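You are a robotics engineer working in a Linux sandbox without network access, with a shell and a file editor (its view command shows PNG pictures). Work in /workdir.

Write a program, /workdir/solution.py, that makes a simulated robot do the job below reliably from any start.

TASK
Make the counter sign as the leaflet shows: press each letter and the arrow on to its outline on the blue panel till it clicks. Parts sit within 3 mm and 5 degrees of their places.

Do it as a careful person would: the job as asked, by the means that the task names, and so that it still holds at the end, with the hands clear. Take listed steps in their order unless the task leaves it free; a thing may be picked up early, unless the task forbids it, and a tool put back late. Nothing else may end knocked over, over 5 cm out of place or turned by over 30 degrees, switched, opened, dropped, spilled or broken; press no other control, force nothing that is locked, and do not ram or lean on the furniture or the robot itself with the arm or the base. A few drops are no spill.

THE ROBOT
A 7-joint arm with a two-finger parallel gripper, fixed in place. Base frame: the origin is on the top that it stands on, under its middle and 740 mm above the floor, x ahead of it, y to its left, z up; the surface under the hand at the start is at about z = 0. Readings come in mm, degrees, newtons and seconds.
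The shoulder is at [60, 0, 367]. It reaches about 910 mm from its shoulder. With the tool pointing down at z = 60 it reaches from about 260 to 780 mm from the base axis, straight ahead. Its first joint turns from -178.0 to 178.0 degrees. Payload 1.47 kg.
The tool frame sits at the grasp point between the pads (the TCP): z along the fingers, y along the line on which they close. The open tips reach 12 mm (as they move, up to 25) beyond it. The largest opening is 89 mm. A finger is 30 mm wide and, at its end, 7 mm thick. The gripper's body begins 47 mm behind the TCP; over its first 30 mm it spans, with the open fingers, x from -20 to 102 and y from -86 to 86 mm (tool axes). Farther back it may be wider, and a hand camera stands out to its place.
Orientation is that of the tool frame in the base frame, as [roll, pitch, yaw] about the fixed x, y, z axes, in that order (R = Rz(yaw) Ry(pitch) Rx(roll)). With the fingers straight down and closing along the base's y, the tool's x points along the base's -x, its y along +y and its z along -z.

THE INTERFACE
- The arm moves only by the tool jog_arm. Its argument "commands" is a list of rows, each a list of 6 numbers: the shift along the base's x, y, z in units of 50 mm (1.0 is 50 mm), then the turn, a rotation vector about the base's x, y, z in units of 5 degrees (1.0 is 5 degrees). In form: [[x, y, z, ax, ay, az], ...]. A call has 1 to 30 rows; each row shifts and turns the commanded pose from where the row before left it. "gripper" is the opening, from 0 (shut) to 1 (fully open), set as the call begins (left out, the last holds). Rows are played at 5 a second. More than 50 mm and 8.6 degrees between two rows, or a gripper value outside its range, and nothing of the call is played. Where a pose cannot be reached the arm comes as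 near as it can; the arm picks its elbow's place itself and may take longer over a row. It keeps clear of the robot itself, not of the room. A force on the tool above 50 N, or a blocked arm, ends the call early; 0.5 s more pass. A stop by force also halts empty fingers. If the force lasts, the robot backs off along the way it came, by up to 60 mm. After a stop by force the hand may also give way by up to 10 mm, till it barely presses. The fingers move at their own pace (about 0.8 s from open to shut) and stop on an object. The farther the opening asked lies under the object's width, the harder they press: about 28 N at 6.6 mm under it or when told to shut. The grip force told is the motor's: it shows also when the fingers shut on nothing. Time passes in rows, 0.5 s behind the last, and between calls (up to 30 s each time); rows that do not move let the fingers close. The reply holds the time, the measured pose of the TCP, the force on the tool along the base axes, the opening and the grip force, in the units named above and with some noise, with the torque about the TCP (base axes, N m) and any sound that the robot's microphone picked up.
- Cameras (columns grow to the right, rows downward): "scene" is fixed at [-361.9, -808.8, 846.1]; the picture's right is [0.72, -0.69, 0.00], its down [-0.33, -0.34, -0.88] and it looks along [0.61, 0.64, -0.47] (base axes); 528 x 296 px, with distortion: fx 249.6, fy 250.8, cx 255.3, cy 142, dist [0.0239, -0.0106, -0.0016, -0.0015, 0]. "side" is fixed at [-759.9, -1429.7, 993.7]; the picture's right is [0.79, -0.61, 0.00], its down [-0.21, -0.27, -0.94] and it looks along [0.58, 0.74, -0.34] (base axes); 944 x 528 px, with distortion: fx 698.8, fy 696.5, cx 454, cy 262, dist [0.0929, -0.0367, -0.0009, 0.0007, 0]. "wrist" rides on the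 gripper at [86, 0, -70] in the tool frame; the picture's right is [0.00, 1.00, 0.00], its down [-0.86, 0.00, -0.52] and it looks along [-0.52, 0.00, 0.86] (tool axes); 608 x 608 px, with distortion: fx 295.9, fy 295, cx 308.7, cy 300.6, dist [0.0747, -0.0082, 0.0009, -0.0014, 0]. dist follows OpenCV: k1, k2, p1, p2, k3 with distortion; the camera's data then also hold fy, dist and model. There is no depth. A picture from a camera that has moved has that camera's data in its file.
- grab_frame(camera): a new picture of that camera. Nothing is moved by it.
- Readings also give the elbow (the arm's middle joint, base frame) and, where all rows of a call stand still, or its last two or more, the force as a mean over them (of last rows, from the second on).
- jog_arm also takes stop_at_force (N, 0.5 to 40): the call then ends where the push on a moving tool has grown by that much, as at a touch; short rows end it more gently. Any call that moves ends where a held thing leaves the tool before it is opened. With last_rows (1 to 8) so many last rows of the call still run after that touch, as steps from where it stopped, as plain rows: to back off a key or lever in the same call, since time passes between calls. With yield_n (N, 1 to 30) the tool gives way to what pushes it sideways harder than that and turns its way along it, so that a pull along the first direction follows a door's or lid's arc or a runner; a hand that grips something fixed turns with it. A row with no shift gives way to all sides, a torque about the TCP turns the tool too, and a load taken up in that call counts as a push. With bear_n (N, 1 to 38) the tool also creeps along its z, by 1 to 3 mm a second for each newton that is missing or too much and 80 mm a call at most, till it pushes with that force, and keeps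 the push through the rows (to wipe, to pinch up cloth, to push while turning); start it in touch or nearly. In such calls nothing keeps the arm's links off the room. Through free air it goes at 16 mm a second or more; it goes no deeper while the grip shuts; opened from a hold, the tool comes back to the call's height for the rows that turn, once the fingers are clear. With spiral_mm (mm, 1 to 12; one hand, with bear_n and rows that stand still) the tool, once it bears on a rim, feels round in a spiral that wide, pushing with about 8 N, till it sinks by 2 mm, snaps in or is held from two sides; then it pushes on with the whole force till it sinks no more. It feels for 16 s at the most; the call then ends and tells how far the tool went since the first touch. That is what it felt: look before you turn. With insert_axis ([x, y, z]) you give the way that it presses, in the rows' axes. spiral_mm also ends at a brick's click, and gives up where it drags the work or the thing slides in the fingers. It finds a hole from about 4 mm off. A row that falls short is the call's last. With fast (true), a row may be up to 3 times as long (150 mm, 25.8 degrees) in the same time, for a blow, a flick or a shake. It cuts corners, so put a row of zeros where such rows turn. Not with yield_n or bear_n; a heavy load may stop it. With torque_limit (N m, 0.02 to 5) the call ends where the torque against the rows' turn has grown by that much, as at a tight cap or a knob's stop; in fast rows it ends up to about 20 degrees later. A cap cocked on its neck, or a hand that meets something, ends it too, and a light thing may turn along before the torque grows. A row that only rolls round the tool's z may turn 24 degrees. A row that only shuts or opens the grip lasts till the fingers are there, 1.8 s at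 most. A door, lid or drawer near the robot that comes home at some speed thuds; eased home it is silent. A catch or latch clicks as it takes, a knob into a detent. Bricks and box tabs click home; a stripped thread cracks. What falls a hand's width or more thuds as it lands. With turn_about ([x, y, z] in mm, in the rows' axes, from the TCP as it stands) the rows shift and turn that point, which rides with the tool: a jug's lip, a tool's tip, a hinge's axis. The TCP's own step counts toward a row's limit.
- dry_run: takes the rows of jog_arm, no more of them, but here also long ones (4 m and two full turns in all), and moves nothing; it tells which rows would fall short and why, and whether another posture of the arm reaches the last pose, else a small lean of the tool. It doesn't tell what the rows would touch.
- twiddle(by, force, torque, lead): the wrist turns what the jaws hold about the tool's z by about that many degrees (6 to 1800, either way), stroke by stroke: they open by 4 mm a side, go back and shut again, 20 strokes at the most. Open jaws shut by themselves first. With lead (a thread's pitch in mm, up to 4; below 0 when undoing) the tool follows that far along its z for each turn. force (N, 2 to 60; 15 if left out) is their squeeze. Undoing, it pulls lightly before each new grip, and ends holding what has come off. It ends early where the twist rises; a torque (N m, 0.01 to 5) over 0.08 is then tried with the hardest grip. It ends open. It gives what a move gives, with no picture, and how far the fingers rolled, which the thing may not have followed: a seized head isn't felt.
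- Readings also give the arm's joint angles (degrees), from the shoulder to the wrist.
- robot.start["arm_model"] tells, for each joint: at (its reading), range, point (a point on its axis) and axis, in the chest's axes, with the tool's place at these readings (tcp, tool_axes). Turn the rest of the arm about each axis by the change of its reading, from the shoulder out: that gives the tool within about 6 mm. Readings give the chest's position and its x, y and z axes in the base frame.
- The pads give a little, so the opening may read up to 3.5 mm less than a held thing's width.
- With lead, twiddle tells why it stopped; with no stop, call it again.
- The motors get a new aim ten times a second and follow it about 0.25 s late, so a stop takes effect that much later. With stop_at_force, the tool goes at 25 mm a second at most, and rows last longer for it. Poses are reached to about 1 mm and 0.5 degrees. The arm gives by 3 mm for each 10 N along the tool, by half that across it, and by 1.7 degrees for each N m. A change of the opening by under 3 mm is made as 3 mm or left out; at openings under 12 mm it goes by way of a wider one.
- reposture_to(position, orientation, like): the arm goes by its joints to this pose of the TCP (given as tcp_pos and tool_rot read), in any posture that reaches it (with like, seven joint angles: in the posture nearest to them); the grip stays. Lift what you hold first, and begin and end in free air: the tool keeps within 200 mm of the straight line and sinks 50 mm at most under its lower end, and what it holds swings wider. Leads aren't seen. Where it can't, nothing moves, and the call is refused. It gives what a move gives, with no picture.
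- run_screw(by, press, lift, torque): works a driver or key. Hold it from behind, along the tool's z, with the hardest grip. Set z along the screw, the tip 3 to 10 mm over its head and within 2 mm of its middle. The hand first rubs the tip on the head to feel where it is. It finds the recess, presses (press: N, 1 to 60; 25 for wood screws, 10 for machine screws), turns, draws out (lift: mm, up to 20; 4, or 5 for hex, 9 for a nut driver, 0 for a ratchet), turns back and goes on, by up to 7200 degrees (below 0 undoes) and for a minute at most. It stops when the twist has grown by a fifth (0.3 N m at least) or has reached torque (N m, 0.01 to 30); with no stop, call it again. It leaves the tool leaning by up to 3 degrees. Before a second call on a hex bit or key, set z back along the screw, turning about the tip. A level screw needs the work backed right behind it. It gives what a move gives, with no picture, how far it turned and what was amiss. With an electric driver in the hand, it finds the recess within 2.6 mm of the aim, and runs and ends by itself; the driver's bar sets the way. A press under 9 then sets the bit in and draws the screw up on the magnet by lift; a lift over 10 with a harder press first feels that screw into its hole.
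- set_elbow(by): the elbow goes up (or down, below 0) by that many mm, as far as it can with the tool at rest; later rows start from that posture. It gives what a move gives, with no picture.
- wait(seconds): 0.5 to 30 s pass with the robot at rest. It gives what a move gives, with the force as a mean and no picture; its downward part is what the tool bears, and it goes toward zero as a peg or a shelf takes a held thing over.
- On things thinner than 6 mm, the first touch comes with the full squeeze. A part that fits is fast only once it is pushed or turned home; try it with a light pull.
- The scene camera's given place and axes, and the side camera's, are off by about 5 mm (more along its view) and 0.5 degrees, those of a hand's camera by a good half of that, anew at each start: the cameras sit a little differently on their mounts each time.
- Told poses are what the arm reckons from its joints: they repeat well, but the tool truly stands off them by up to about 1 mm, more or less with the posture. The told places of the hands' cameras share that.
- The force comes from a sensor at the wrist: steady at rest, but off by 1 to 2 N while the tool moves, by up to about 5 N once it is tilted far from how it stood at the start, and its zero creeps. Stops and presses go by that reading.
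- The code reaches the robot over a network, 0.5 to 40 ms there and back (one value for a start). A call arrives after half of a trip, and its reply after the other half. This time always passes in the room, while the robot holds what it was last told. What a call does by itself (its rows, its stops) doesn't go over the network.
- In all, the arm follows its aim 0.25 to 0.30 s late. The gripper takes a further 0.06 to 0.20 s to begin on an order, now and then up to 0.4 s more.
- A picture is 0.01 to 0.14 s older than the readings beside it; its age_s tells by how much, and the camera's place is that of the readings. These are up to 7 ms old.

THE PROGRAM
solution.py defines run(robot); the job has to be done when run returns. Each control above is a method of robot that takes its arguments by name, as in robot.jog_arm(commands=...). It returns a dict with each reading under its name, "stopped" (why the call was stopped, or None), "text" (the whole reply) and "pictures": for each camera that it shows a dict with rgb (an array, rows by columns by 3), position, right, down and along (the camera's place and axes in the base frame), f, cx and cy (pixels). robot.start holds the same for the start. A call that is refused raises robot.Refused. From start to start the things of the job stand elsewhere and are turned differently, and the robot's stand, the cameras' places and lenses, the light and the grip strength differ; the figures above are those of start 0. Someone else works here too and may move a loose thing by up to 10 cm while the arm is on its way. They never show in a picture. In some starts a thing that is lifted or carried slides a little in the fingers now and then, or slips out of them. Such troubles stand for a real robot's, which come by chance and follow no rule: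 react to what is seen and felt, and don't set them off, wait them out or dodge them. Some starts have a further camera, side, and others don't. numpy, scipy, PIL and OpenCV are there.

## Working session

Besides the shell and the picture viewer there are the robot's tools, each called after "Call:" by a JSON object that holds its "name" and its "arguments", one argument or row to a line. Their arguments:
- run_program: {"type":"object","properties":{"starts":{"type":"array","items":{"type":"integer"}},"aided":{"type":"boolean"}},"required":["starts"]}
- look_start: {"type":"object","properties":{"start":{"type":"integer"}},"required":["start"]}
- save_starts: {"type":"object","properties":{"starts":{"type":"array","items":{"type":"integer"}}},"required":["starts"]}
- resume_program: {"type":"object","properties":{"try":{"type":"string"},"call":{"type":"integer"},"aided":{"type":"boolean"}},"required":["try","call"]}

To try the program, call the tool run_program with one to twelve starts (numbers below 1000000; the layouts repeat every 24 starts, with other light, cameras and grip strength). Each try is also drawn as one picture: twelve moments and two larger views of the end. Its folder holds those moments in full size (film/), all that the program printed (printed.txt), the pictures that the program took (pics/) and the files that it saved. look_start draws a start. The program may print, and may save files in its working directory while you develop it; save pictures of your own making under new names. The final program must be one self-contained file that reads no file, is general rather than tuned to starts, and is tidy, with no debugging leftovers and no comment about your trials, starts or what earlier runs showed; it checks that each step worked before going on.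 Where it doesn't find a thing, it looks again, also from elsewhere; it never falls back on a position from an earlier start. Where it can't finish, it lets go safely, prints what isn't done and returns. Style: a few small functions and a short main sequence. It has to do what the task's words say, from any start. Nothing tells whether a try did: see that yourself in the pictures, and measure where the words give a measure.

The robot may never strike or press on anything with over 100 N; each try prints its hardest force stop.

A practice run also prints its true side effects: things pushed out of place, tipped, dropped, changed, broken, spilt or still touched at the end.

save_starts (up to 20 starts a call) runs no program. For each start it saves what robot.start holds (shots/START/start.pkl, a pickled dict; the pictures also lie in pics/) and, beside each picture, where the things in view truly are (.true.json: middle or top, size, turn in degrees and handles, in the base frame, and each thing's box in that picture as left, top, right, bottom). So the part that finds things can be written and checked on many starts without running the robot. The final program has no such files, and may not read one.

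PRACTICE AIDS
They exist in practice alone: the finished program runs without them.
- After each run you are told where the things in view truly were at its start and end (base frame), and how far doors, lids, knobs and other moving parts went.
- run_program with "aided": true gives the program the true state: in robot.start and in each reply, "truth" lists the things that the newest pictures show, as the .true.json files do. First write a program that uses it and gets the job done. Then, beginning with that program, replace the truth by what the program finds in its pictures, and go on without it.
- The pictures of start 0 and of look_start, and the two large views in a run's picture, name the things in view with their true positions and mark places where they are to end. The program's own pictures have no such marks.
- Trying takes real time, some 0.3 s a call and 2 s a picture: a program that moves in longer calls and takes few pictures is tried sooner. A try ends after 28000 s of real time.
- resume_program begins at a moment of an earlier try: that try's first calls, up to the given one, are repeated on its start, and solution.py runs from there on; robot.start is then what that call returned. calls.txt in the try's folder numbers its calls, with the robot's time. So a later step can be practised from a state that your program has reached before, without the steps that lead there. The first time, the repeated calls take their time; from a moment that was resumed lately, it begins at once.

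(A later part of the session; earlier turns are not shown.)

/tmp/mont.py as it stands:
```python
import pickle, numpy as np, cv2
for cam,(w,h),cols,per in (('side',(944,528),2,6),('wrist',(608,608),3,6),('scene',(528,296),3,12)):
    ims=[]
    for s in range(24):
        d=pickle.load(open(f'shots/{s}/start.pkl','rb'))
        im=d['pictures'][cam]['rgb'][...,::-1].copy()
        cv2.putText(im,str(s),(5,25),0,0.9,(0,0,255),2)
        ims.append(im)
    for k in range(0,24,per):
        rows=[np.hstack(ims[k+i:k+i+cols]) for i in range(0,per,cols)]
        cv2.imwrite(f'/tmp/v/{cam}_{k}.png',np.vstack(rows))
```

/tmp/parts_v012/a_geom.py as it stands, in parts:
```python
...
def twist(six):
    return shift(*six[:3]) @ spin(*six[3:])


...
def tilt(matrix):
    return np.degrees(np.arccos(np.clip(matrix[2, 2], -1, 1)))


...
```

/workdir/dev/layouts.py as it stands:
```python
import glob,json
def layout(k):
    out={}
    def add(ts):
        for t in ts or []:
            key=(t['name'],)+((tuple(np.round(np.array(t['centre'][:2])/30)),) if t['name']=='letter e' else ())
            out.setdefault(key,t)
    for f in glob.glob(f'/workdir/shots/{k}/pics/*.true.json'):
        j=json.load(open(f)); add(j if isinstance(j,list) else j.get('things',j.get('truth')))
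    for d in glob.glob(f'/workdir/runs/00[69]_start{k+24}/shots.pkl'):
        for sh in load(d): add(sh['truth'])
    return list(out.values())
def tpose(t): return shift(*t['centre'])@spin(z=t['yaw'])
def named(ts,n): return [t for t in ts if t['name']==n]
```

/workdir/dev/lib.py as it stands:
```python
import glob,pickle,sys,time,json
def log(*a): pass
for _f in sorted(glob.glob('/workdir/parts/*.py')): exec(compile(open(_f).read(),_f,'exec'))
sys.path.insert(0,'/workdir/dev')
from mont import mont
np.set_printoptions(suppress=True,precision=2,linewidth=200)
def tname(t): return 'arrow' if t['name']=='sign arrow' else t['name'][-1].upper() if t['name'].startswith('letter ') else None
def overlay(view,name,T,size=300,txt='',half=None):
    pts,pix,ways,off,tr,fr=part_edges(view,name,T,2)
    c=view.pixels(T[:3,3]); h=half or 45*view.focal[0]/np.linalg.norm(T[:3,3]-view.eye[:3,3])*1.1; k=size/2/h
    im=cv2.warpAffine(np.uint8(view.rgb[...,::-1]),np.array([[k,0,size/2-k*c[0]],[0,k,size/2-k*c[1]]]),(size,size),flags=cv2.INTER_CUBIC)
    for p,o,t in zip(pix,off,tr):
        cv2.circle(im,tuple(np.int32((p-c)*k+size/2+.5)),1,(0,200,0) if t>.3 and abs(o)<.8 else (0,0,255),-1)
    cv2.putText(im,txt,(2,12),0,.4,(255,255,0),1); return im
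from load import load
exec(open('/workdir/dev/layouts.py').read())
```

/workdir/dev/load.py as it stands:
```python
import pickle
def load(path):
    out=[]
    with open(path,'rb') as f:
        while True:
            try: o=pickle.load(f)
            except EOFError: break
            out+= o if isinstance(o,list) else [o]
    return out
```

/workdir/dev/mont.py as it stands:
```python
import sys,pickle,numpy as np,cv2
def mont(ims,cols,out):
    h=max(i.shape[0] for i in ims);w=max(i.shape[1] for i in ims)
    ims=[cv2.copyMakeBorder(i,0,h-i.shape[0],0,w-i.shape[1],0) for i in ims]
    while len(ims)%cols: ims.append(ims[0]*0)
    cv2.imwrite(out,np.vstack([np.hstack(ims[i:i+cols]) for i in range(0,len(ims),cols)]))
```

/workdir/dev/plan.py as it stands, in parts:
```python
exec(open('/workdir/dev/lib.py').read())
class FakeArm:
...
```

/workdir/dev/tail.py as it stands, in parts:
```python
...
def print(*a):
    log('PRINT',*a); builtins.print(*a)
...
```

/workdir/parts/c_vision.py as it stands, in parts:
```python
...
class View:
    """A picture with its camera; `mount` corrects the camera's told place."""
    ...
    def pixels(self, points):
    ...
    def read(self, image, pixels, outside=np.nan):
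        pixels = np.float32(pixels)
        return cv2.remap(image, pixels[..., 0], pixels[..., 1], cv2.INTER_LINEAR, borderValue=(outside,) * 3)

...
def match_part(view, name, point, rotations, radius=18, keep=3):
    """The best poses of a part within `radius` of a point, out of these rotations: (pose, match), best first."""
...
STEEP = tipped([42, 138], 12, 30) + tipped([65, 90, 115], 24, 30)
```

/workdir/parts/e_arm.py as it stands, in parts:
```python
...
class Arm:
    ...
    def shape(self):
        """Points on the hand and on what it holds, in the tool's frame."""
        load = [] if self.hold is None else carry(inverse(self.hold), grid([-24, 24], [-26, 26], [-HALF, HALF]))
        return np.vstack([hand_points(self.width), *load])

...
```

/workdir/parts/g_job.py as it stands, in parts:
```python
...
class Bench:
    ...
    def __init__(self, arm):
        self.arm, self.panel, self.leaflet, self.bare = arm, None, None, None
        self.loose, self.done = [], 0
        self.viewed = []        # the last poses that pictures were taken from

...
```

Call:
{"name": "run_program", "arguments": {
  "starts": [55,57],
  "aided": true
}}

```text
start 55: the program ran to its end; ended at 716 s after 460 calls; force stops 0; side effects: none; picture: runs/013_start55/film.png
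truly, at the start (base frame, mm): blue sign panel middle [367.0, -406.0, 9.0], turned -174.0 degrees; letter p middle [379.0, -592.0, 17.0], turned -175.0 degrees; letter a middle [259.0, -621.0, 17.0], turned 86.0 degrees; letter y middle [292.0, -199.0, 17.0], turned -78.0 degrees; sign arrow middle [357.0, -80.0, 17.0], turned -159.0 degrees; letter h middle [340.0, -713.0, 17.0], turned -138.0 degrees; letter e middle [246.0, -712.0, 17.0], turned 110.0 degrees; letter r middle [274.0, -61.0, 17.0], turned 14.0 degrees; letter e middle [369.0, -157.0, 17.0], turned 50.0 degrees; counter sign leaflet middle [67.0, -382.0, 133.0], turned 97.0 degrees
truly, at the end (base frame, mm): blue sign panel middle [367.0, -406.0, 9.0], turned -174.0 degrees; letter p middle [466.0, -435.0, 20.0], turned -174.0 degrees; letter a middle [379.0, 49.0, 15.0], turned -118.0 degrees; letter y middle [292.0, -199.0, 17.0], turned -78.0 degrees; sign arrow middle [357.0, -80.0, 17.0], turned -159.0 degrees; letter h middle [339.0, -713.0, 17.0], turned -138.0 degrees; letter e middle [246.0, -712.0, 17.0], turned 110.0 degrees; letter r middle [274.0, -61.0, 17.0], turned 14.0 degrees; letter e middle [369.0, -157.0, 17.0], turned 50.0 degrees; counter sign leaflet middle [67.0, -382.0, 133.0], turned 97.0 degrees; right letter board middle [301.0, -134.0, 5.0], turned 94.0 degrees
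truly, parts that move: brown spares carton left bottom flap turns from 90 (shut) to 0 (open) degrees: 0 at the start, 0 to 0 on the way, 0 at the end; brown spares carton back bottom flap turns from 90 (shut) to 0 (open) degrees: 0 at the start, 0 to 0 on the way, 0 at the end; brown spares carton front bottom flap turns from 90 (shut) to 0 (open) degrees: 0 at the start, 0 to 0 on the way, 0 at the end
P: the part slipped out of the fingers
P: it cannot be seated as it is held
P: it stood on its edge
P: the part slipped out of the fingers
P: the part slipped out of the fingers
A: a pose is out of reach
A: a pose is out of reach
A: a pose is out of reach
A: a pose is out of reach
A: a pose is out of reach
A: a pose is out of reach
A: a pose is out of reach
A: a pose is out of reach
A: a pose is out of reach
A: a pose is out of reach
A: a pose is out of reach
A: a pose is out of reach
A: a pose is out of reach
A: a pose is out of reach
A: a pose is out of reach
A: a pose is out of reach
A: a pose is out of reach
A: a pose is out of reach
A: a pose is out of reach
A: a pose is out of reach
A: a pose is out of reach
A: a pose is out of reach
A: a pose is out of reach
A: a pose is out of reach
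A: a pose is out of reach
A: a pose is out of reach
A: a pose is out of reach
A: a pose is out of reach
A: a pose is out of reach
A: a pose is out of reach
A: a pose is out of reach
A: a pose is out of reach
A: a pose is out of reach
A: a pose is out of reach
A: a pose is out of reach
A: a pose is out of reach
A: a pose is out of reach
A: a pose is out of reach
A: a pose is out of reach
A: a pose is out of reach
A: a pose is out of reach
A: a pose is out of reach
A: a pose is out of reach
A: a pose is out of reach
A: a pose is out of reach
A: a pose is out of reach
A: a pose is out of reach
A: a pose is out of reach
A: a pose is out of reach
A: a pose is out of reach
A: a pose is out of reach
A: a pose is out of reach
A: a pose is out of reach
A: a pose is out of reach
A: a pose is out of reach
A: a pose is out of reach
A: a pose is out of reach
A: a pose is out of reach
A: a pose is out of reach
A: a pose is out of reach
Stopped: A could not be fitted. Not done: A, Y, arrow, H, E, R, E

start 57: the program ran to its end; ended at 1526 s after 895 calls; force stops 0; side effects: none; picture: runs/013_start57/film.png
truly, at the start (base frame, mm): blue sign panel middle [559.0, -71.0, 9.0], turned 143.0 degrees; letter p middle [720.0, -197.0, 17.0], turned 34.0 degrees; letter a middle [670.0, -294.0, 17.0], turned 128.0 degrees; letter y middle [343.0, 33.0, 17.0], turned 141.0 degrees; sign arrow middle [322.0, 192.0, 17.0], turned 68.0 degrees; letter h middle [813.0, -252.0, 17.0], turned -175.0 degrees; letter e middle [716.0, -390.0, 17.0], turned 85.0 degrees; letter r middle [293.0, 121.0, 17.0], turned 49.0 degrees; letter e middle [428.0, 87.0, 17.0], turned 60.0 degrees; counter sign leaflet middle [307.0, -239.0, 133.0], turned 126.0 degrees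; right letter board middle [343.0, 95.0, 5.0], turned 135.0 degrees
truly, at the end (base frame, mm): blue sign panel middle [559.0, -70.0, 9.0], turned 143.0 degrees; letter p middle [612.0, -160.0, 20.0], turned 143.0 degrees; letter a middle [561.0, -122.0, 20.0], turned 143.0 degrees; letter y middle [510.0, -83.0, 20.0], turned 143.0 degrees; sign arrow middle [458.0, -45.0, 20.0], turned 144.0 degrees; letter h middle [660.0, -96.0, 20.0], turned -37.0 degrees; letter e middle [609.0, -57.0, 20.0], turned 143.0 degrees; letter r middle [557.0, -19.0, 20.0], turned 143.0 degrees; letter e middle [506.0, 19.0, 20.0], turned 143.0 degrees; counter sign leaflet middle [307.0, -239.0, 133.0], turned 126.0 degrees; right letter board middle [343.0, 95.0, 5.0], turned 135.0 degrees; left letter board middle [732.0, -294.0, 5.0], turned 135.0 degrees
truly, parts that move: brown spares carton left bottom flap turns from 90 (shut) to 0 (open) degrees: 0 at the start, 0 to 0 on the way, 0 at the end; brown spares carton back bottom flap turns from 90 (shut) to 0 (open) degrees: 0 at the start, 0 to 0 on the way, 0 at the end; brown spares carton front bottom flap turns from 90 (shut) to 0 (open) degrees: 0 at the start, 0 to 0 on the way, 0 at the end
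P: it cannot be seated as it is held
P: the part slipped out of the fingers
A: it cannot be seated as it is held
Y: it cannot be seated as it is held
arrow: it cannot be seated as it is held
H: it cannot be seated as it is held
H: the part slipped out of the fingers
E: it cannot be seated as it is held
E: it cannot be seated as it is held
E: the part slipped out of the fingers
E: the part slipped out of the fingers
R: it is not to be found
R: it stood on its edge
R: the part slipped out of the fingers
R: the part slipped out of the fingers
E: it cannot be seated as it is held
E: the part slipped out of the fingers
The sign is made: all parts have clicked home.
```

```bash
cd /workdir; n=$(grep -n "A: a pose is out" runs/013_start55/log.txt | head -1 | cut -d: -f1); sed -n "$((n-22)),$((n+14))p" runs/013_start55/log.txt | cut -c1-330
```

```text
  [278] grab
  scan E [ 245.83 -712.87   17.77   -0.01   -0.06  110.39] 0 0.7 True 1
  [279] jog_ {'commands': 8} t=554.9 p=[372.3, -736.0, 137.7] r=[149.0, -23.0, -10.2] F=[0.8, -0.1, -0.3] M=[-0.03, 0.09, -0.06] w=88.9/0.1 q=[-73, 62, 8, 70, -20, 11, -37] 
  [280] grab
  scan E [ 246.2  -713.61   17.45    0.18    0.12  110.2 ] 0 0.8 True 1
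  [281] jog_ {'commands': 8} t=557.7 p=[626.0, -598.4, 137.7] r=[149.4, -23.3, 10.0] F=[0.4, -0.2, -0.4] M=[-0.01, 0.02, 0.0] w=88.9/0.0 q=[-54, 69, 11, 58, -22, 17, -38] 
  [282] grab
  [283] jog_ {'commands': 8} t=560.9 p=[721.4, -332.5, 156.7] r=[160.3, -15.9, 26.4] F=[0.0, -0.3, -0.2] M=[0.02, 0.0, 0.01] w=88.9/0.1 q=[-40, 52, 17, 80, -26, 26, -35] 
  [284] grab
  [285] jog_ {'commands': 8} t=564.1 p=[624.9, -79.9, 172.3] r=[179.8, 0.0, 42.1] F=[0.2, -0.1, -0.3] M=[0.01, 0.03, 0.01] w=88.9/0.1 q=[-34, 33, 30, 103, -21, 49, -36] 
  [286] grab
  [287] jog_ {'commands': 7} t=567.0 p=[518.0, -46.1, 173.4] r=[180.0, -0.2, -8.4] F=[0.3, 0.2, -0.4] M=[-0.04, 0.05, 0.0] w=88.9/0.1 q=[-30, 13, 25, 130, -9, 38, 9] 
  [288] jog_ {'commands': 7} t=569.0 p=[410.5, -13.8, 172.0] r=[-179.8, -0.2, -58.0] F=[-0.1, 0.1, -0.3] M=[-0.02, 0.0, 0.01] w=88.9/0.0 q=[-26, -6, 25, 153, 5, 33, 52] 
  [289] jog_ {'commands': 6} t=570.7 p=[319.5, 13.8, 172.6] r=[-180.0, 0.4, -97.4] F=[0.2, 0.1, -0.4] M=[-0.02, 0.04, 0.0] w=88.9/0.1 q=[-22, -28, 31, 169, 24, 38, 83] 
  [290] grab
  scan R [274.73 -61.88  18.82  -0.18   0.04  13.71] 0 0.69 True 1
  scan arrow [ 358.45  -80.79   16.7     9.47   -9.14 -159.  ] 9 0.73 True 1
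  scan A [379.92  47.43  17.46 107.79 -54.33 126.39] 87 0.5 False 0
  [291] jog_ {'commands': 6} t=581.3 p=[281.0, -105.1, 260.1] r=[176.4, -1.4, -129.3] F=[0.1, -0.2, -0.1] M=[0.01, 0.03, 0.0] w=88.9/0.1 q=[-34, -40, 8, 161, 5, 62, 99] 
  [292] jog_ {'commands': 6} t=583.2 p=[144.1, -207.6, 290.5] r=[171.9, -4.3, -175.7] F=[-0.1, 0.1, -0.1] M=[-0.02, -0.01, 0.0] w=88.9/0.0 q=[-57, -42, -8, 157, -7, 74, 115] 
  [293] jog_ {'commands': 6} t=584.0 p=[141.3, -207.9, 291.0] r=[171.8, -4.5, -176.8] F=[-0.1, 0.3, -0.2] M=[-0.05, 0.0, 0.0] w=88.9/0.3 q=[-58, -42, -8, 156, -7, 75, 116] out of reach, approached as far as the arm can: row 1 (row 1: the arm would meet the robot's body; short by 25.0 mm and 7.0 degrees)
  [294] jog_ {'commands': 8} t=584.7 p=[140.0, -207.8, 291.1] r=[171.8, -4.5, -177.3] F=[0.1, 0.4, 0.0] M=[-0.07, 0.02, 0.01] w=88.9/0.0 q=[-58, -42, -8, 157, -7, 75, 116] out of reach, approached as far as the arm can: row 1 (row 1: the arm would meet the robot's body; short by 18.0 mm and 5.0 degrees)
PRINT A: a pose is out of reach
  [295] jog_ {'commands': 1} t=585.5 p=[140.1, -207.8, 291.0] r=[171.8, -4.5, -177.3] F=[0.2, 0.5, 0.1] M=[-0.09, 0.03, 0.01] w=88.9/0.0 q=[-58, -42, -8, 157, -7, 75, 116] mean force: [0.05, 0.23, -0.04]
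  [296] jog_ {'commands': 8} t=586.3 p=[141.8, -206.3, 290.0] r=[171.8, -4.5, -176.7] F=[0.1, -0.1, -0.1] M=[0.0, 0.02, 0.0] w=88.9/0.2 q=[-58, -42, -8, 157, -7, 75, 116] out of reach, approached as far as the arm can: row 1 (row 1: the arm would meet the robot's body; short by 41.0 mm and 5.0 degrees)
  [297] jog_ {'commands': 18} t=587.1 p=[143.4, -205.1, 288.7] r=[171.8, -4.5, -176.7] F=[0.0, 0.4, -0.2] M=[-0.07, 0.0, 0.01] w=88.9/0.1 q=[-57, -42, -8, 157, -6, 75, 116] out of reach, approached as far as the arm can: row 1 (row 1: the arm would meet the robot's body; short by 17.0 mm and 2.0 degrees)
PRINT A: a pose is out of reach
  [298] jog_ {'commands': 1} t=587.9 p=[143.3, -205.2, 288.7] r=[171.8, -4.5, -176.8] F=[0.1, 0.3, -0.1] M=[-0.06, 0.01, 0.01] w=88.9/0.0 q=[-58, -42, -8, 157, -6, 75, 116] mean force: [0.04, 0.19, -0.05]
  [299] jog_ {'commands': 8} t=588.7 p=[143.3, -205.2, 288.7] r=[171.8, -4.5, -176.8] F=[0.0, 0.2, 0.1] M=[-0.04, 0.0, 0.0] w=88.9/0.2 q=[-58, -42, -8, 157, -6, 75, 116] out of reach, approached as far as the arm can: row 1 (row 1: the arm would meet the robot's body; short by 44.0 mm and 5.0 degrees)
  [300] jog_ {'commands': 18} t=589.5 p=[143.3, -205.2, 288.7] r=[171.8, -4.5, -176.8] F=[0.2, 0.2, -0.1] M=[-0.04, 0.03, 0.01] w=88.9/0.1 q=[-58, -42, -8, 157, -6, 75, 116] out of reach, approached as far as the arm can: row 1 (row 1: the arm would meet the robot's body; short by 19.0 mm and 2.0 degrees)
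PRINT A: a pose is out of reach
  [301] jog_ {'commands': 1} t=590.2 p=[143.3, -205.2, 288.7] r=[171.8, -4.5, -176.8] F=[0.1, 0.4, -0.2] M=[-0.07, 0.02, 0.01] w=88.9/0.2 q=[-58, -42, -8, 157, -6, 75, 116] mean force: [0.05, 0.2, -0.03]
  [302] jog_ {'commands': 8} t=591.1 p=[143.4, -205.2, 288.7] r=[171.8, -4.5, -176.8] F=[0.0, 0.0, -0.1] M=[-0.02, 0.0, 0.0] w=88.9/0.1 q=[-58, -42, -8, 157, -6, 75, 116] out of reach, approached as far as the arm can: row 1 (row 1: the arm would meet the robot's body; short by 44.0 mm and 5.0 degrees)
  [303] jog_ {'commands': 18} t=591.8 p=[143.3, -205.2, 288.7] r=[171.8, -4.5, -176.8] F=[0.1, 0.0, 0.2] M=[-0.02, 0.02, 0.01] w=88.9/0.1 q=[-58, -42, -8, 157, -6, 75, 116] out of reach, approached as far as the arm can: row 1 (row 1: the arm would meet the robot's body; short by 19.0 mm and 2.0 degrees)
PRINT A: a pose is out of reach
  [304] jog_ {'commands': 1} t=592.6 p=[143.3, -205.2, 288.7] r=[171.8, -4.5, -176.8] F=[0.0, 0.2, 0.1] M=[-0.05, -0.01, 0.0] w=88.9/0.1 q=[-58, -42, -8, 157, -6, 75, 116] mean force: [0.02, 0.19, -0.03]
  [305] jog_ {'commands': 8} t=593.4 p=[143.3, -205.2, 288.7] r=[171.8, -4.5, -176.8] F=[0.1, 0.4, -0.2] M=[-0.06, 0.02, 0.01] w=88.9/0.1 q=[-58, -42, -8, 157, -6, 75, 116] out of reach, approached as far as the arm can: row 1 (row 1: the arm would meet the robot's body; short by 44.0 mm and 5.0 degrees)
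```

```bash
cd /workdir; grep -n "PRINT\|SPOIL\|^lay\|^pinch\|^hover" runs/013_start57/log.txt | sed 's/np.float64//g; s/array//g' | python3 -c "
import sys,re
for l in sys.stdin:
    if ':pinch' in l: continue
    print(re.sub(r'(\d+\.\d)\d+',r'\1',l.rstrip())[:130])"; grep -c repo runs/013_start5*/log.txt
```

```text
45:SPOIL P
57:hover P [ 718.7 -197.0   17.7     0.1    0.7   33.7] 1 0.8 0.3 0.1
68:lay [492.   224.    43.6  -62.0  73.9  52.4] 92.0 (([-35.0,  35.1,   0.  ]), (44.8))
87:SPOILT P
92:hover P [ 499.7  266.2    8.1 -131.9  122.4    0.1] 180 0.8 2.3 0.1
102:PRINT P: it cannot be seated as it is held
104:lay [ 300.    320.     36.6   -0.9  -125.0  129.4] 87.9 (([-34.3,  49.3,   0. ]), (-145.1))
129:hover P [301.3 351.1   8.5   0.3  -0.0 176.8] 0 0.9 2.5 0.2
142:PRINT P: the part slipped out of the fingers
159:hover P [563.3 -93.7   20.2   0.6  -0.1 145.2] 0 0.8 0.9 0.3
164:hover P [563.2 -93.8  20.2   0.5  -0.1 145.2] 0 0.8 0.2 0.0
205:SPOIL A
211:hover A [ 668.2 -293.5   17.4    0.2   -0.0  128.1] 0 0.8 1.6 0.3
216:hover A [ 667.6 -293.4   17.4   -0.0    0.2  128.1 ] 0 0.8 0.5 0.3
227:lay [ 236.    256.     44.7   -21.2 -120.3  -116.8] 92.0 (([-29.0,  52.4,  -0.  ]), (-151.0))
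250:SPOILT A
255:hover A [ 233.8  286.4    8.9    0.3 -179.6    0.0] 180 0.9 3.3 0.3
265:PRINT A: it cannot be seated as it is held
267:lay [268.   320.    34.    78.9  46.0 -47.3] 87.9 (([-31.0,  51.2,  -0.  ]), (-148.7))
293:hover A [ 263.0  338.7    9.3   -0.2    -0.0 -103.0] 0 0.9 3.9 0.3
337:SPOIL Y
352:hover Y [342.3   33.6  17.1   0.8  -0.1 140.9] 1 0.8 1.1 0.5
363:lay [492.   192.    33.1 -82.6  47.7  46.0] 92.0 (([-35.9,  17.6 ,  -0.  ]), (63.9))
382:SPOILT Y
387:hover Y [ 494.7  220.1    7.6   108.1 -143.4   -0.4] 180 0.8 4.4 0.6
397:PRINT Y: it cannot be seated as it is held
399:lay [268.   320.    40.6 -83.2 -69.7 105.6] 87.9 (([32.8, 50.  ,  0.  ]), (146.6))
425:hover Y [301.4 321.5   8.2  -0.0   0.1 108.4] 0 0.8 3.4 0.2
467:SPOIL arrow
472:hover arrow [320.4 191.7  16.4   0.1   0.3  67.9] 0 0.8 1.4 0.4
483:lay [ 268.    288.     24.5 -118.2  -20.8 -114.0] 92.0 (([31.6, 51.3, -0.  ]), (148.3))
502:SPOILT arrow
507:hover arrow [287.3 295.9   9.1 176.7  31.8   -0.7] 179 0.8 6.6 5.8
513:hover arrow [286.2 295.2   8.2 176.5  31.1   -0.5 ] 179 0.8 1.6 0.5
523:PRINT arrow: it cannot be seated as it is held
525:lay [364.   288.    28.0 -62.7 -75.0  77.6] 87.9 (([31.9, 50.9, -0.  ]), (147.9))
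548:hover arrow [381.0 304.3  10.9  -0.2   0.1 136.0] 0 0.8 6.8 0.7
591:SPOIL H
598:hover H [ 811.1 -251.6   16.4    2.3   -0.8    5.7] 3 0.8 0.9 179.9
609:lay [620.   128.    26.2  32.8  90.2  -49.1] 92.0 (([35.6, 17.8,  0.  ]), (-63.3))
627:SPOILT H
633:hover H [ 633.9  110.1    7.9  -75.5 -163.2   -0.1] 180 0.8 2.3 0.3
643:PRINT H: it cannot be seated as it is held
645:lay [332.   320.    21.3  74.8  63.1  -77.6] 87.9 (([-29.0,  52.3,  -0.  ]), (-151.0))
670:hover H [334.0 343.6   8.2   0.1    0.0  82.1 ] 0 0.8 1.1 179.9
680:PRINT H: the part slipped out of the fingers
692:hover H [330.3 346.4   8.2   0.0  -0.1 -93.1] 0 0.7 1.9 179.8
699:hover H [330.3 346.4   8.3  -0.1   0.1 -93.1] 0 0.8 0.1 0.3
745:SPOIL E
754:hover E [427.1  87.4  17.4  -0.4   1.0  60.3] 1 0.7 1.1 0.2
765:lay [524.   160.    26.2 -90.9  16.0 -15.3] 92.0 (([-30.1,  26.2,  -0.  ]), (48.9))
783:SPOILT E
788:hover E [535.3 187.2   8.2  177.4 -29.7  -0.2] 180 0.8 1.3 0.1
798:PRINT E: it cannot be seated as it is held
800:lay [364.   288.    27.8  60.9 -71.7  62.6] 87.9 (([-34.6,  48.8,  -0.  ]), (-144.6))
825:hover E [ 361.6  268.4    8.7 -121.8  132.2    -0.2] 180 0.8 1.6 0.3
835:PRINT E: it cannot be seated as it is held
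837:lay [ 396.    288.     26.3    0.2 -125.0  129.4] 87.9 (([-29.2,  27.  ,  -0.  ]), (47.3))
840:PRINT E: the part slipped out of the fingers
850:hover E [311.9 226.4   8.1  -0.1  -0.3 -49.8 ] 0 0.7 2.9 0.4
863:PRINT E: the part slipped out of the fingers
878:hover E [ 714.3 -389.1   16.8    0.1    0.1   85.4] 0 0.8 1.0 0.3
920:SPOIL R
925:hover R [292.8 121.7  17.9    0.0   0.1   49.3] 0 0.8 2.1 0.1
936:lay [268.   320.    33.3 -81.5 -47.1  -36.9] 92.0 (([-35.7,  48.0,  -0.  ]), (-143.3))
956:SPOILT R
1054:PRINT R: it is not to be found
1069:PRINT R: it stood on its edge
1082:hover R [266.5 293.1   9.2  -0.5  -0.1 -83.8] 1 0.8 2.8 0.5
1093:PRINT R: the part slipped out of the fingers
1103:hover R [ 332.0  196.8   17.9   -0.2   -0.1  -151.6] 0 0.8 0.7 0.0
1114:PRINT R: the part slipped out of the fingers
1125:hover R [396.7 132.2   18.1    0.3   0.0 175.5] 0 0.8 0.3 0.1
1169:SPOIL E
1176:hover E [ 525.4   29.3   24.0  -16.6   -1.8 -166.1] 11 0.8 1.3 1.4
1187:lay [268.   288.    28.1 -84.0  48.5 -55.2 ] 92.0 (([28.8, 52.8,  0.  ]), (151.4))
1205:SPOILT E
1210:hover E [290.8 300.2   7.9 152.7 -94.6   0.7] 179 0.8 1.8 0.5
1220:PRINT E: it cannot be seated as it is held
1222:lay [ 236.    288.     28.7  114.3   19.3 -118.2] 87.9 (([35.7, 47.6, -0. ]), (143.1))
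1246:hover E [ 260.3  294.8     8.2    0.0   -0.0 -159.0] 0 0.8 1.7 0.2
1256:PRINT E: the part slipped out of the fingers
1267:hover E [262.7 305.4   8.3   0.6  -0.2  172.1] 0 0.8 1.9 0.1
1319:PRINT The sign is made: all parts have clicked home.
runs/013_start55/log.txt:4
runs/013_start57/log.txt:4
```

```bash
cd /workdir; python3 - <<'E'
import cv2,glob
fs=sorted(glob.glob('runs/013_start55/film/*')); print(fs)
a=cv2.imread(fs[-1]); b=cv2.imread(fs[-2]); print(a.shape,b.shape)
import numpy as np
h=420
cv2.imwrite('/tmp/m.png',np.hstack([cv2.resize(x,(int(x.shape[1]*h/x.shape[0]),h),interpolation=cv2.INTER_AREA) for x in (a,b)]))
E
grep -h "robot's body\|meet" runs/0*/log.txt | sed 's/.*p=/p=/' | awk '{$1=$1};1' | sed 's/F=.*q=/q=/' | cut -c1-200 | awk 'NR%12==1' | head -20
```

```text
['runs/013_start55/film/00_0s.png', 'runs/013_start55/film/01_29s.png', 'runs/013_start55/film/02_74s.png', 'runs/013_start55/film/03_99s.png', 'runs/013_start55/film/04_125s.png', 'runs/013_start55/film/05_163s.png', 'runs/013_start55/film/06_214s.png', 'runs/013_start55/film/07_268s.png', 'runs/013_start55/film/08_347s.png', 'runs/013_start55/film/09_439s.png', 'runs/013_start55/film/10_587s.png', 'runs/013_start55/film/11_716s.png']
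(400, 640, 3) (400, 640, 3)
p=[90.4, -142.1, 170.2] r=[179.4, 10.8, -94.2] q=[-96, -53, 23, 181, 22, 62, -2] out of reach, approached as far as the arm can: row 6 (row 6: the arm would meet the robot's body; short by 32.0 mm and
p=[141.8, -206.3, 290.0] r=[171.8, -4.5, -176.7] q=[-58, -42, -8, 157, -7, 75, 116] out of reach, approached as far as the arm can: row 1 (row 1: the arm would meet the robot's body; short by 41.0 mm 
p=[143.3, -205.2, 288.7] r=[171.8, -4.5, -176.8] q=[-58, -42, -8, 157, -6, 75, 116] out of reach, approached as far as the arm can: row 1 (row 1: the arm would meet the robot's body; short by 44.0 mm 
p=[143.3, -205.2, 288.7] r=[171.8, -4.5, -176.8] q=[-58, -42, -8, 157, -6, 75, 116] out of reach, approached as far as the arm can: row 1 (row 1: the arm would meet the robot's body; short by 43.0 mm 
p=[143.4, -205.2, 288.7] r=[171.8, -4.5, -176.8] q=[-58, -42, -8, 157, -6, 75, 116] out of reach, approached as far as the arm can: row 1 (row 1: the arm would meet the robot's body; short by 43.0 mm 
p=[143.3, -205.2, 288.7] r=[171.8, -4.5, -176.8] q=[-58, -42, -8, 157, -6, 75, 116] out of reach, approached as far as the arm can: row 1 (row 1: the arm would meet the robot's body; short by 37.0 mm 
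p=[143.4, -205.2, 288.7] r=[171.8, -4.5, -176.8] q=[-58, -42, -8, 157, -6, 75, 116] out of reach, approached as far as the arm can: row 1 (row 1: the arm would meet the robot's body; short by 44.0 mm 
p=[143.4, -205.2, 288.7] r=[171.8, -4.5, -176.8] q=[-58, -42, -8, 157, -6, 75, 116] out of reach, approached as far as the arm can: row 1 (row 1: the arm would meet the robot's body; short by 43.0 mm 
p=[143.3, -205.2, 288.7] r=[171.8, -4.5, -176.8] q=[-58, -42, -8, 157, -6, 75, 116] out of reach, approached as far as the arm can: row 1 (row 1: the arm would meet the robot's body; short by 44.0 mm 
p=[143.3, -205.2, 288.7] r=[171.8, -4.5, -176.8] q=[-58, -42, -8, 157, -6, 75, 116] out of reach, approached as far as the arm can: row 1 (row 1: the arm would meet the robot's body; short by 44.0 mm 
p=[143.4, -205.2, 288.7] r=[171.8, -4.5, -176.8] q=[-58, -42, -8, 157, -6, 75, 116] out of reach, approached as far as the arm can: row 1 (row 1: the arm would meet the robot's body; short by 37.0 mm 
```

View /tmp/m.png

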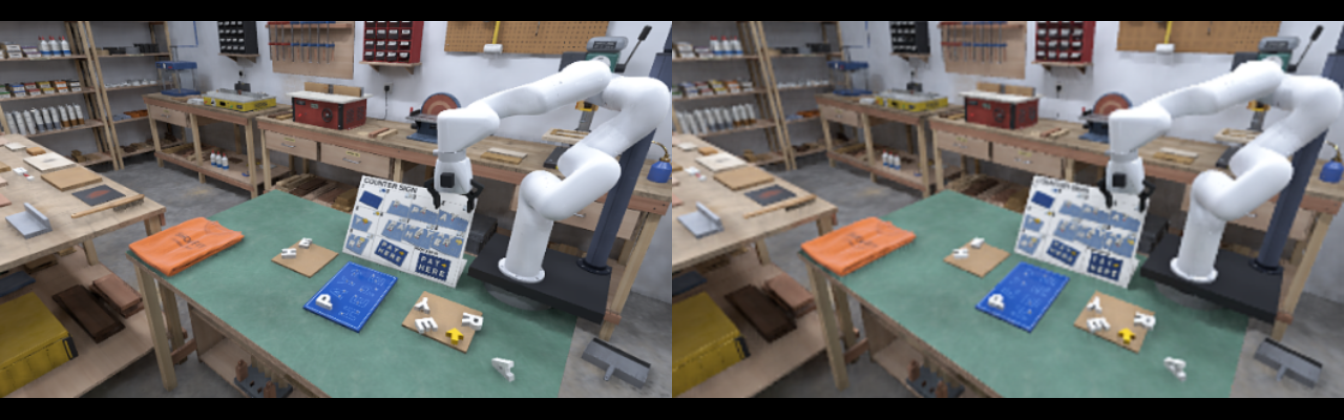

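```bash
cd /workdir; cat > /tmp/m.py <<'E'
exec(open('/workdir/dev/lib.py').read())
ims=[]
for k in range(0,24,2):
    s=pickle.load(open(f'shots/{k}/start.pkl','rb')); p=s['pictures']; cam='side' if 'side' in p else 'scene'
    v=View(p[cam]); im=np.ascontiguousarray(p[cam]['rgb'][...,::-1])
    c=v.pixels(np.array([0,50,330.])); sc=v.focal[0]/np.linalg.norm(v.eye[:3,3]-(0,50,330)); h=480*sc; K=130/h
    im=cv2.warpAffine(im,np.array([[K,0,130-K*c[0]],[0,K,130-K*c[1]]]),(260,260),flags=cv2.INTER_AREA)
    for z in range(100,800,100):
        q=(v.pixels(np.array([-60,150,z*1.]))-c)*K+130; cv2.circle(im,tuple(np.int32(q)),1,(0,0,255),-1)
    cv2.putText(im,f'{k} {cam} {v.eye[:2,3].round()}',(2,12),0,.4,(0,255,255),1); ims.append(im)
mont(ims,6,'/tmp/m.png')
E
python3 /tmp/m.py
```

```text
(no output)
```

View /tmp/m.png

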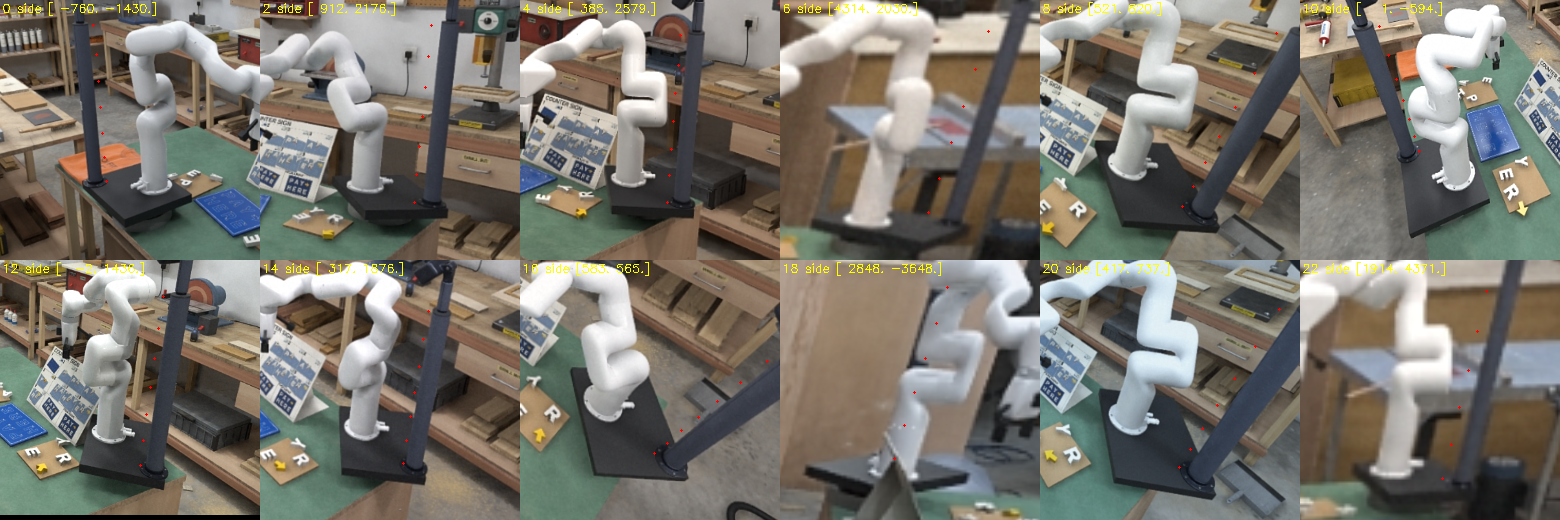

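```bash
cd /workdir; n=$(grep -n "SPOILT A" runs/013_start55/log.txt | head -1 | cut -d: -f1); sed -n "$((n-24)),$((n+8))p" runs/013_start55/log.txt | sed 's/ M=.* w=/ w=/' | cut -c1-190; echo; sed -n 936,962p runs/013_start57/log.txt | sed 's/ M=.* w=/ w=/'| cut -c1-190
```

```text
  [159] jog_ {'commands': 3} t=264.2 p=[281.0, -624.8, 72.7] r=[-179.7, 32.2, 14.3] F=[0.6, 0.6, 0.1] w=45.5/27.7 q=[-51, 68, -18, 58, -15, 65, -66] 
  [160] jog_ {'commands': 1} t=265.0 p=[281.0, -624.8, 73.7] r=[-179.7, 32.2, 14.3] F=[0.7, 0.6, 0.1] w=45.5/27.7 q=[-51, 68, -18, 58, -15, 65, -66] 
lay [364.    32.    27.16 -71.7   85.45 -99.79] 92.00000000008801 (array([32.09, 50.53, -0.  ]), np.float64(147.59294130260375))
  [161] jog_ {'commands': 8} t=268.1 p=[306.1, -467.6, 119.5] r=[-162.6, 13.8, 39.7] F=[0.0, 0.5, 0.1] w=45.5/28.2 q=[-50, 39, -7, 96, -12, 61, -87] 
  [162] jog_ {'commands': 7} t=270.0 p=[337.7, -285.5, 120.5] r=[-155.3, -13.6, 68.9] F=[0.2, 0.8, 0.3] w=45.5/27.5 q=[-53, 28, 7, 116, -3, 64, -116] 
  [163] jog_ {'commands': 7} t=271.9 p=[367.6, -101.8, 119.9] r=[-161.2, -42.2, 109.3] F=[0.5, 1.1, 0.3] w=45.5/27.3 q=[-49, 31, 23, 119, 2, 75, -142] 
  [164] jog_ {'commands': 7} t=273.9 p=[388.8, 28.2, 87.6] r=[-179.7, -59.8, 152.1] F=[0.9, 1.6, 0.8] w=45.5/27.6 q=[-36, 51, 31, 105, -2, 85, -153] 
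  [165] set_ {'by': 250} t=275.0 p=[388.7, 27.7, 87.4] r=[-179.7, -59.8, 152.1] F=[0.8, 1.6, 0.8] w=45.5/27.5 q=[-22, 47, 16, 105, 8, 86, -162] out of reach, approached as far as the arm can
  [166] jog_ {'commands': 12, 'stop_at_force': 4} t=278.1 p=[389.7, 28.4, 46.9] r=[-179.6, -59.8, 152.5] F=[0.9, 1.3, 1.9] w=45.5/27.5 q=[-21, 53, 15, 102, 7, 83, -162] stopped in row 12: th
  [167] jog_ {'commands': 1, 'gripper': 0.67} t=279.2 p=[389.8, 28.4, 46.9] r=[-179.6, -59.8, 152.5] F=[1.2, 1.5, 1.0] w=59.5/0.0 q=[-21, 53, 15, 102, 7, 83, -162] mean force: [1.06, 1.6, 1.
  [168] jog_ {'commands': 5} t=281.4 p=[389.2, 29.0, 103.3] r=[-179.6, -59.8, 152.5] F=[1.2, 1.9, 1.0] w=59.5/0.1 q=[-23, 45, 17, 106, 8, 88, -162] 
  [169] jog_ {'commands': 1, 'gripper': 0.0} t=282.9 p=[389.1, 29.3, 103.5] r=[-179.6, -59.8, 152.5] F=[1.0, 1.6, 0.9] w=0.0/20.3 q=[-23, 45, 17, 106, 8, 88, -162] mean force: [1.07, 1.59, 0
  [170] jog_ {'commands': 8} t=285.2 p=[362.7, 37.3, 103.7] r=[-157.9, -20.3, 105.0] F=[0.4, 1.1, 0.2] w=0.0/19.6 q=[-13, 17, 12, 139, 11, 52, -118] 
  [171] jog_ {'commands': 8} t=287.3 p=[336.1, 46.7, 105.9] r=[-179.9, -0.2, 65.9] F=[0.5, 0.2, -0.2] w=0.0/19.7 q=[-4, -3, 14, 167, 3, 16, -59] 
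  [172] jog_ {'commands': 12, 'stop_at_force': 4} t=290.3 p=[336.3, 46.0, 63.6] r=[179.9, 0.1, 66.0] F=[0.1, 0.3, 0.0] w=0.0/19.8 q=[0, 10, 6, 166, -15, 4, -46] 
  [173] jog_ {'commands': 11, 'stop_at_force': 4} t=293.0 p=[373.5, 27.5, 64.9] r=[179.9, 0.1, 66.0] F=[-0.4, 0.2, 0.0] w=0.0/19.4 q=[-6, 13, 7, 159, -13, 8, -51] 
  [174] jog_ {'commands': 2} t=294.0 p=[373.1, 27.9, 94.6] r=[179.9, 0.1, 66.0] F=[0.0, 0.3, 0.1] w=0.0/19.9 q=[-10, 5, 14, 161, -6, 14, -57] 
  [175] jog_ {'commands': 1} t=294.7 p=[373.4, 27.9, 94.5] r=[179.9, 0.1, 66.0] F=[0.1, 0.5, -0.2] w=0.0/19.8 q=[-10, 5, 14, 160, -6, 14, -57] mean force: [0.03, 0.27, -0.04]
  [176] jog_ {'commands': 1, 'gripper': 1.0} t=296.3 p=[373.5, 27.8, 94.4] r=[179.9, 0.1, 66.0] F=[-0.1, 0.1, -0.1] w=88.9/0.0 q=[-10, 5, 14, 160, -6, 14, -57] mean force: [0.04, 0.27, -0.06
  [177] jog_ {'commands': 2} t=297.3 p=[362.2, 28.7, 172.9] r=[179.9, -0.3, 56.1] F=[0.0, -0.1, 0.2] w=88.9/0.0 q=[-9, -16, 16, 162, 8, 33, -57] 
  [178] grab
  scan R [276.39 -59.69  20.06  -0.1    0.2   13.7 ] 0 0.8 True 1
  scan arrow [ 357.17  -82.19   15.16   -3.09   -1.37 -160.11] 2 0.73 True 1
  scan A [ 379.25   47.15   19.37 -111.69   60.58 -127.2 ] 90 0.46 False 0
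SPOILT A
  [179] jog_ {'commands': 1} t=303.0 p=[377.6, 43.8, 172.5] r=[-179.8, 0.3, 58.2] F=[-0.1, 0.2, 0.1] w=88.9/0.0 q=[-9, -12, 18, 158, 6, 34, -55] 
  [180] grab
  scan R [275.96 -60.15  19.1   -0.55   0.66  13.76] 1 0.81 True 1
  scan arrow [ 357.03  -82.29   14.76   -3.14   -0.25 -160.39] 2 0.79 True 1
  scan P [ 380.76   49.41   16.41 -105.06   64.05 -125.03] 89 0.49 False 1
  scan A [385.67  58.89  15.5  -26.35  94.05 -67.53] 90 0.48 False 0
  [181] jog_ {'commands': 8} t=314.1 p=[360.5, 30.4, 172.2] r=[179.9, 0.0, 5.9] F=[-0.2, 0.2, -0.1] w=88.9/0.0 q=[-15, -16, 23, 162, 11, 34, -8] 
  [182] grab

lay [268.   320.    33.35 -81.58 -47.1  -36.91] 92.000000000088 (array([-35.78,  48.05,  -0.  ]), np.float64(-143.3367783695826))
  [634] jog_ {'commands': 8} t=1036.8 p=[282.9, 184.3, 119.5] r=[146.7, 16.5, -17.4] F=[-1.1, -0.2, 0.2] w=59.5/27.7 q=[45, 19, -2, 133, -4, 65, 58] 
  [635] jog_ {'commands': 8} t=1039.1 p=[271.7, 273.3, 119.8] r=[140.5, -30.0, -41.0] F=[-0.7, -0.2, -0.1] w=59.5/27.2 q=[66, 34, -5, 112, -12, 80, 120] 
  [636] jog_ {'commands': 8} t=1041.4 p=[262.3, 339.2, 73.0] r=[-179.7, -59.8, -84.8] F=[-0.6, -0.4, -0.4] w=59.5/27.3 q=[81, 56, -11, 88, -13, 92, 161] 
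  [637] jog_ {'commands': 12, 'stop_at_force': 4} t=1044.6 p=[262.7, 340.0, 30.8] r=[-179.8, -59.9, -84.3] F=[-0.7, -0.7, 1.0] w=59.5/27.4 q=[81, 63, -11, 84, -12, 90, 161] stopped in row 12
  [638] jog_ {'commands': 1, 'gripper': 0.83} t=1045.8 p=[262.7, 340.0, 30.7] r=[-179.8, -59.9, -84.3] F=[-0.6, -0.5, 0.3] w=73.7/0.1 q=[81, 63, -11, 84, -12, 90, 161] mean force: [-0.65, -0
  [639] jog_ {'commands': 6} t=1048.2 p=[262.5, 339.7, 102.4] r=[-179.8, -59.8, -84.3] F=[-0.6, -0.3, 0.0] w=73.7/0.0 q=[82, 52, -12, 90, -13, 94, 160] 
  [640] jog_ {'commands': 1, 'gripper': 0.0} t=1049.8 p=[262.4, 339.7, 102.2] r=[-179.8, -59.9, -84.3] F=[-0.6, -0.3, -0.1] w=0.0/22.8 q=[82, 53, -12, 90, -13, 94, 160] mean force: [-0.66, -
  [641] jog_ {'commands': 8} t=1052.0 p=[267.1, 314.2, 103.2] r=[156.6, -19.3, -34.1] F=[-0.4, 0.0, 0.3] w=0.0/22.7 q=[67, 26, -3, 124, -15, 58, 113] 
  [642] jog_ {'commands': 8} t=1054.3 p=[271.8, 288.4, 105.6] r=[-180.0, -0.2, 6.8] F=[-0.3, 0.0, -0.1] w=0.0/22.7 q=[47, 8, 6, 152, -3, 19, 49] 
  [643] jog_ {'commands': 10, 'stop_at_force': 4} t=1056.9 p=[271.9, 288.3, 71.3] r=[180.0, -0.2, 6.7] F=[-0.3, -0.3, 0.2] w=0.0/23.2 q=[48, 16, 4, 152, -6, 13, 52] 
  [644] jog_ {'commands': 11, 'stop_at_force': 4} t=1059.6 p=[267.7, 330.3, 71.3] r=[-179.9, 0.3, 7.2] F=[-0.3, -0.2, 0.3] w=0.0/22.9 q=[51, 19, 6, 145, -6, 16, 55] 
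  [645] jog_ {'commands': 2} t=1060.6 p=[267.4, 330.2, 101.5] r=[-179.8, 0.2, 7.2] F=[0.0, -0.1, 0.2] w=0.0/22.7 q=[50, 13, 7, 146, -4, 21, 53] 
  [646] jog_ {'commands': 1} t=1061.4 p=[267.4, 330.1, 101.6] r=[-179.9, 0.3, 7.2] F=[0.0, 0.0, 0.4] w=0.0/22.9 q=[50, 13, 7, 146, -4, 21, 53] mean force: [-0.07, -0.1, 0.33]
  [647] jog_ {'commands': 1, 'gripper': 1.0} t=1063.0 p=[267.4, 330.1, 101.5] r=[-179.9, 0.3, 7.2] F=[-0.1, -0.1, 0.4] w=88.8/0.1 q=[50, 14, 7, 146, -4, 21, 53] mean force: [-0.07, -0.09, 0.
  [648] jog_ {'commands': 2} t=1064.0 p=[263.5, 319.9, 172.2] r=[179.9, 0.2, 7.1] F=[-0.1, -0.1, 0.0] w=88.8/0.0 q=[48, -1, 9, 147, 0, 34, 50] 
  [649] grab
  scan P [252.03 306.23  16.17   0.1   -0.01 -85.98] 0 0.41 False 0
  scan A [ 99.07 408.37  18.11 -20.22   0.47 -54.49] 19 0.25 False 0
  scan Y [174.57 470.08  17.31  -0.01  -0.   -70.74] 0 0.07 False 0
SPOILT R
  [650] jog_ {'commands': 1} t=1078.0 p=[264.9, 319.6, 173.1] r=[-179.9, -0.3, 7.1] F=[-0.1, 0.0, 0.3] w=88.8/0.1 q=[48, -1, 9, 147, 0, 34, 50] 
  [651] grab
  scan P [252.19 306.07  16.78   0.11   0.02 -85.97] 0 0.41 False 0
  scan A [ 99.46 408.52  18.3  -15.52  -6.04 -60.32] 16 0.23 False 0
  scan Y [193.92 462.84  17.     0.     0.    32.  ] 0 0.0 False 0
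  [652] jog_ {'commands': 8} t=1093.9 p=[265.6, 317.4, 171.8] r=[179.7, 0.0, 56.8] F=[-0.6, -0.1, 0.3] w=88.8/0.1 q=[48, -1, 9, 147, 0, 34, 1] 
```

```bash
cd /workdir; cat > /tmp/s.py <<'E'
exec(open('/workdir/dev/lib.py').read())
import re
def mount(d):
    m=[l for l in open(f'runs/{d}/log.txt') if l.startswith('mount')][-1]; return twist(np.array(re.search(r'\[(.*)\]',m)[1].split(),float))
cases=[]
for d,name,ns,pt in (('013_start55','A',(178,180,182,184,290),(379,49)),('013_start57','R',(649,651,653,655),(252,306))):
    M=mount(d)
    for s in load(f'runs/{d}/shots.pkl'):
        if s['n'] in ns: cases.append((name,s['pic'],M,pt,s['n']))
pickle.dump(cases,open('/tmp/edge.pkl','wb'))
ims=[]
for name,pic,M,pt,n in cases:
    v=View(pic,M)
    for z in (17,25):
        t=time.time(); T,m=match_part(v,name,np.array([*pt,z*1.]),STEEP,keep=8)[0]
        ims.append(overlay(v,name,T,170,f'{n} z{z} {m:.2f} t{tilt(T):.0f} z{T[2,3]:.0f}'))
mont(ims,8,'/tmp/m.png')
E
python3 /tmp/s.py
```

```text
(no output)
```

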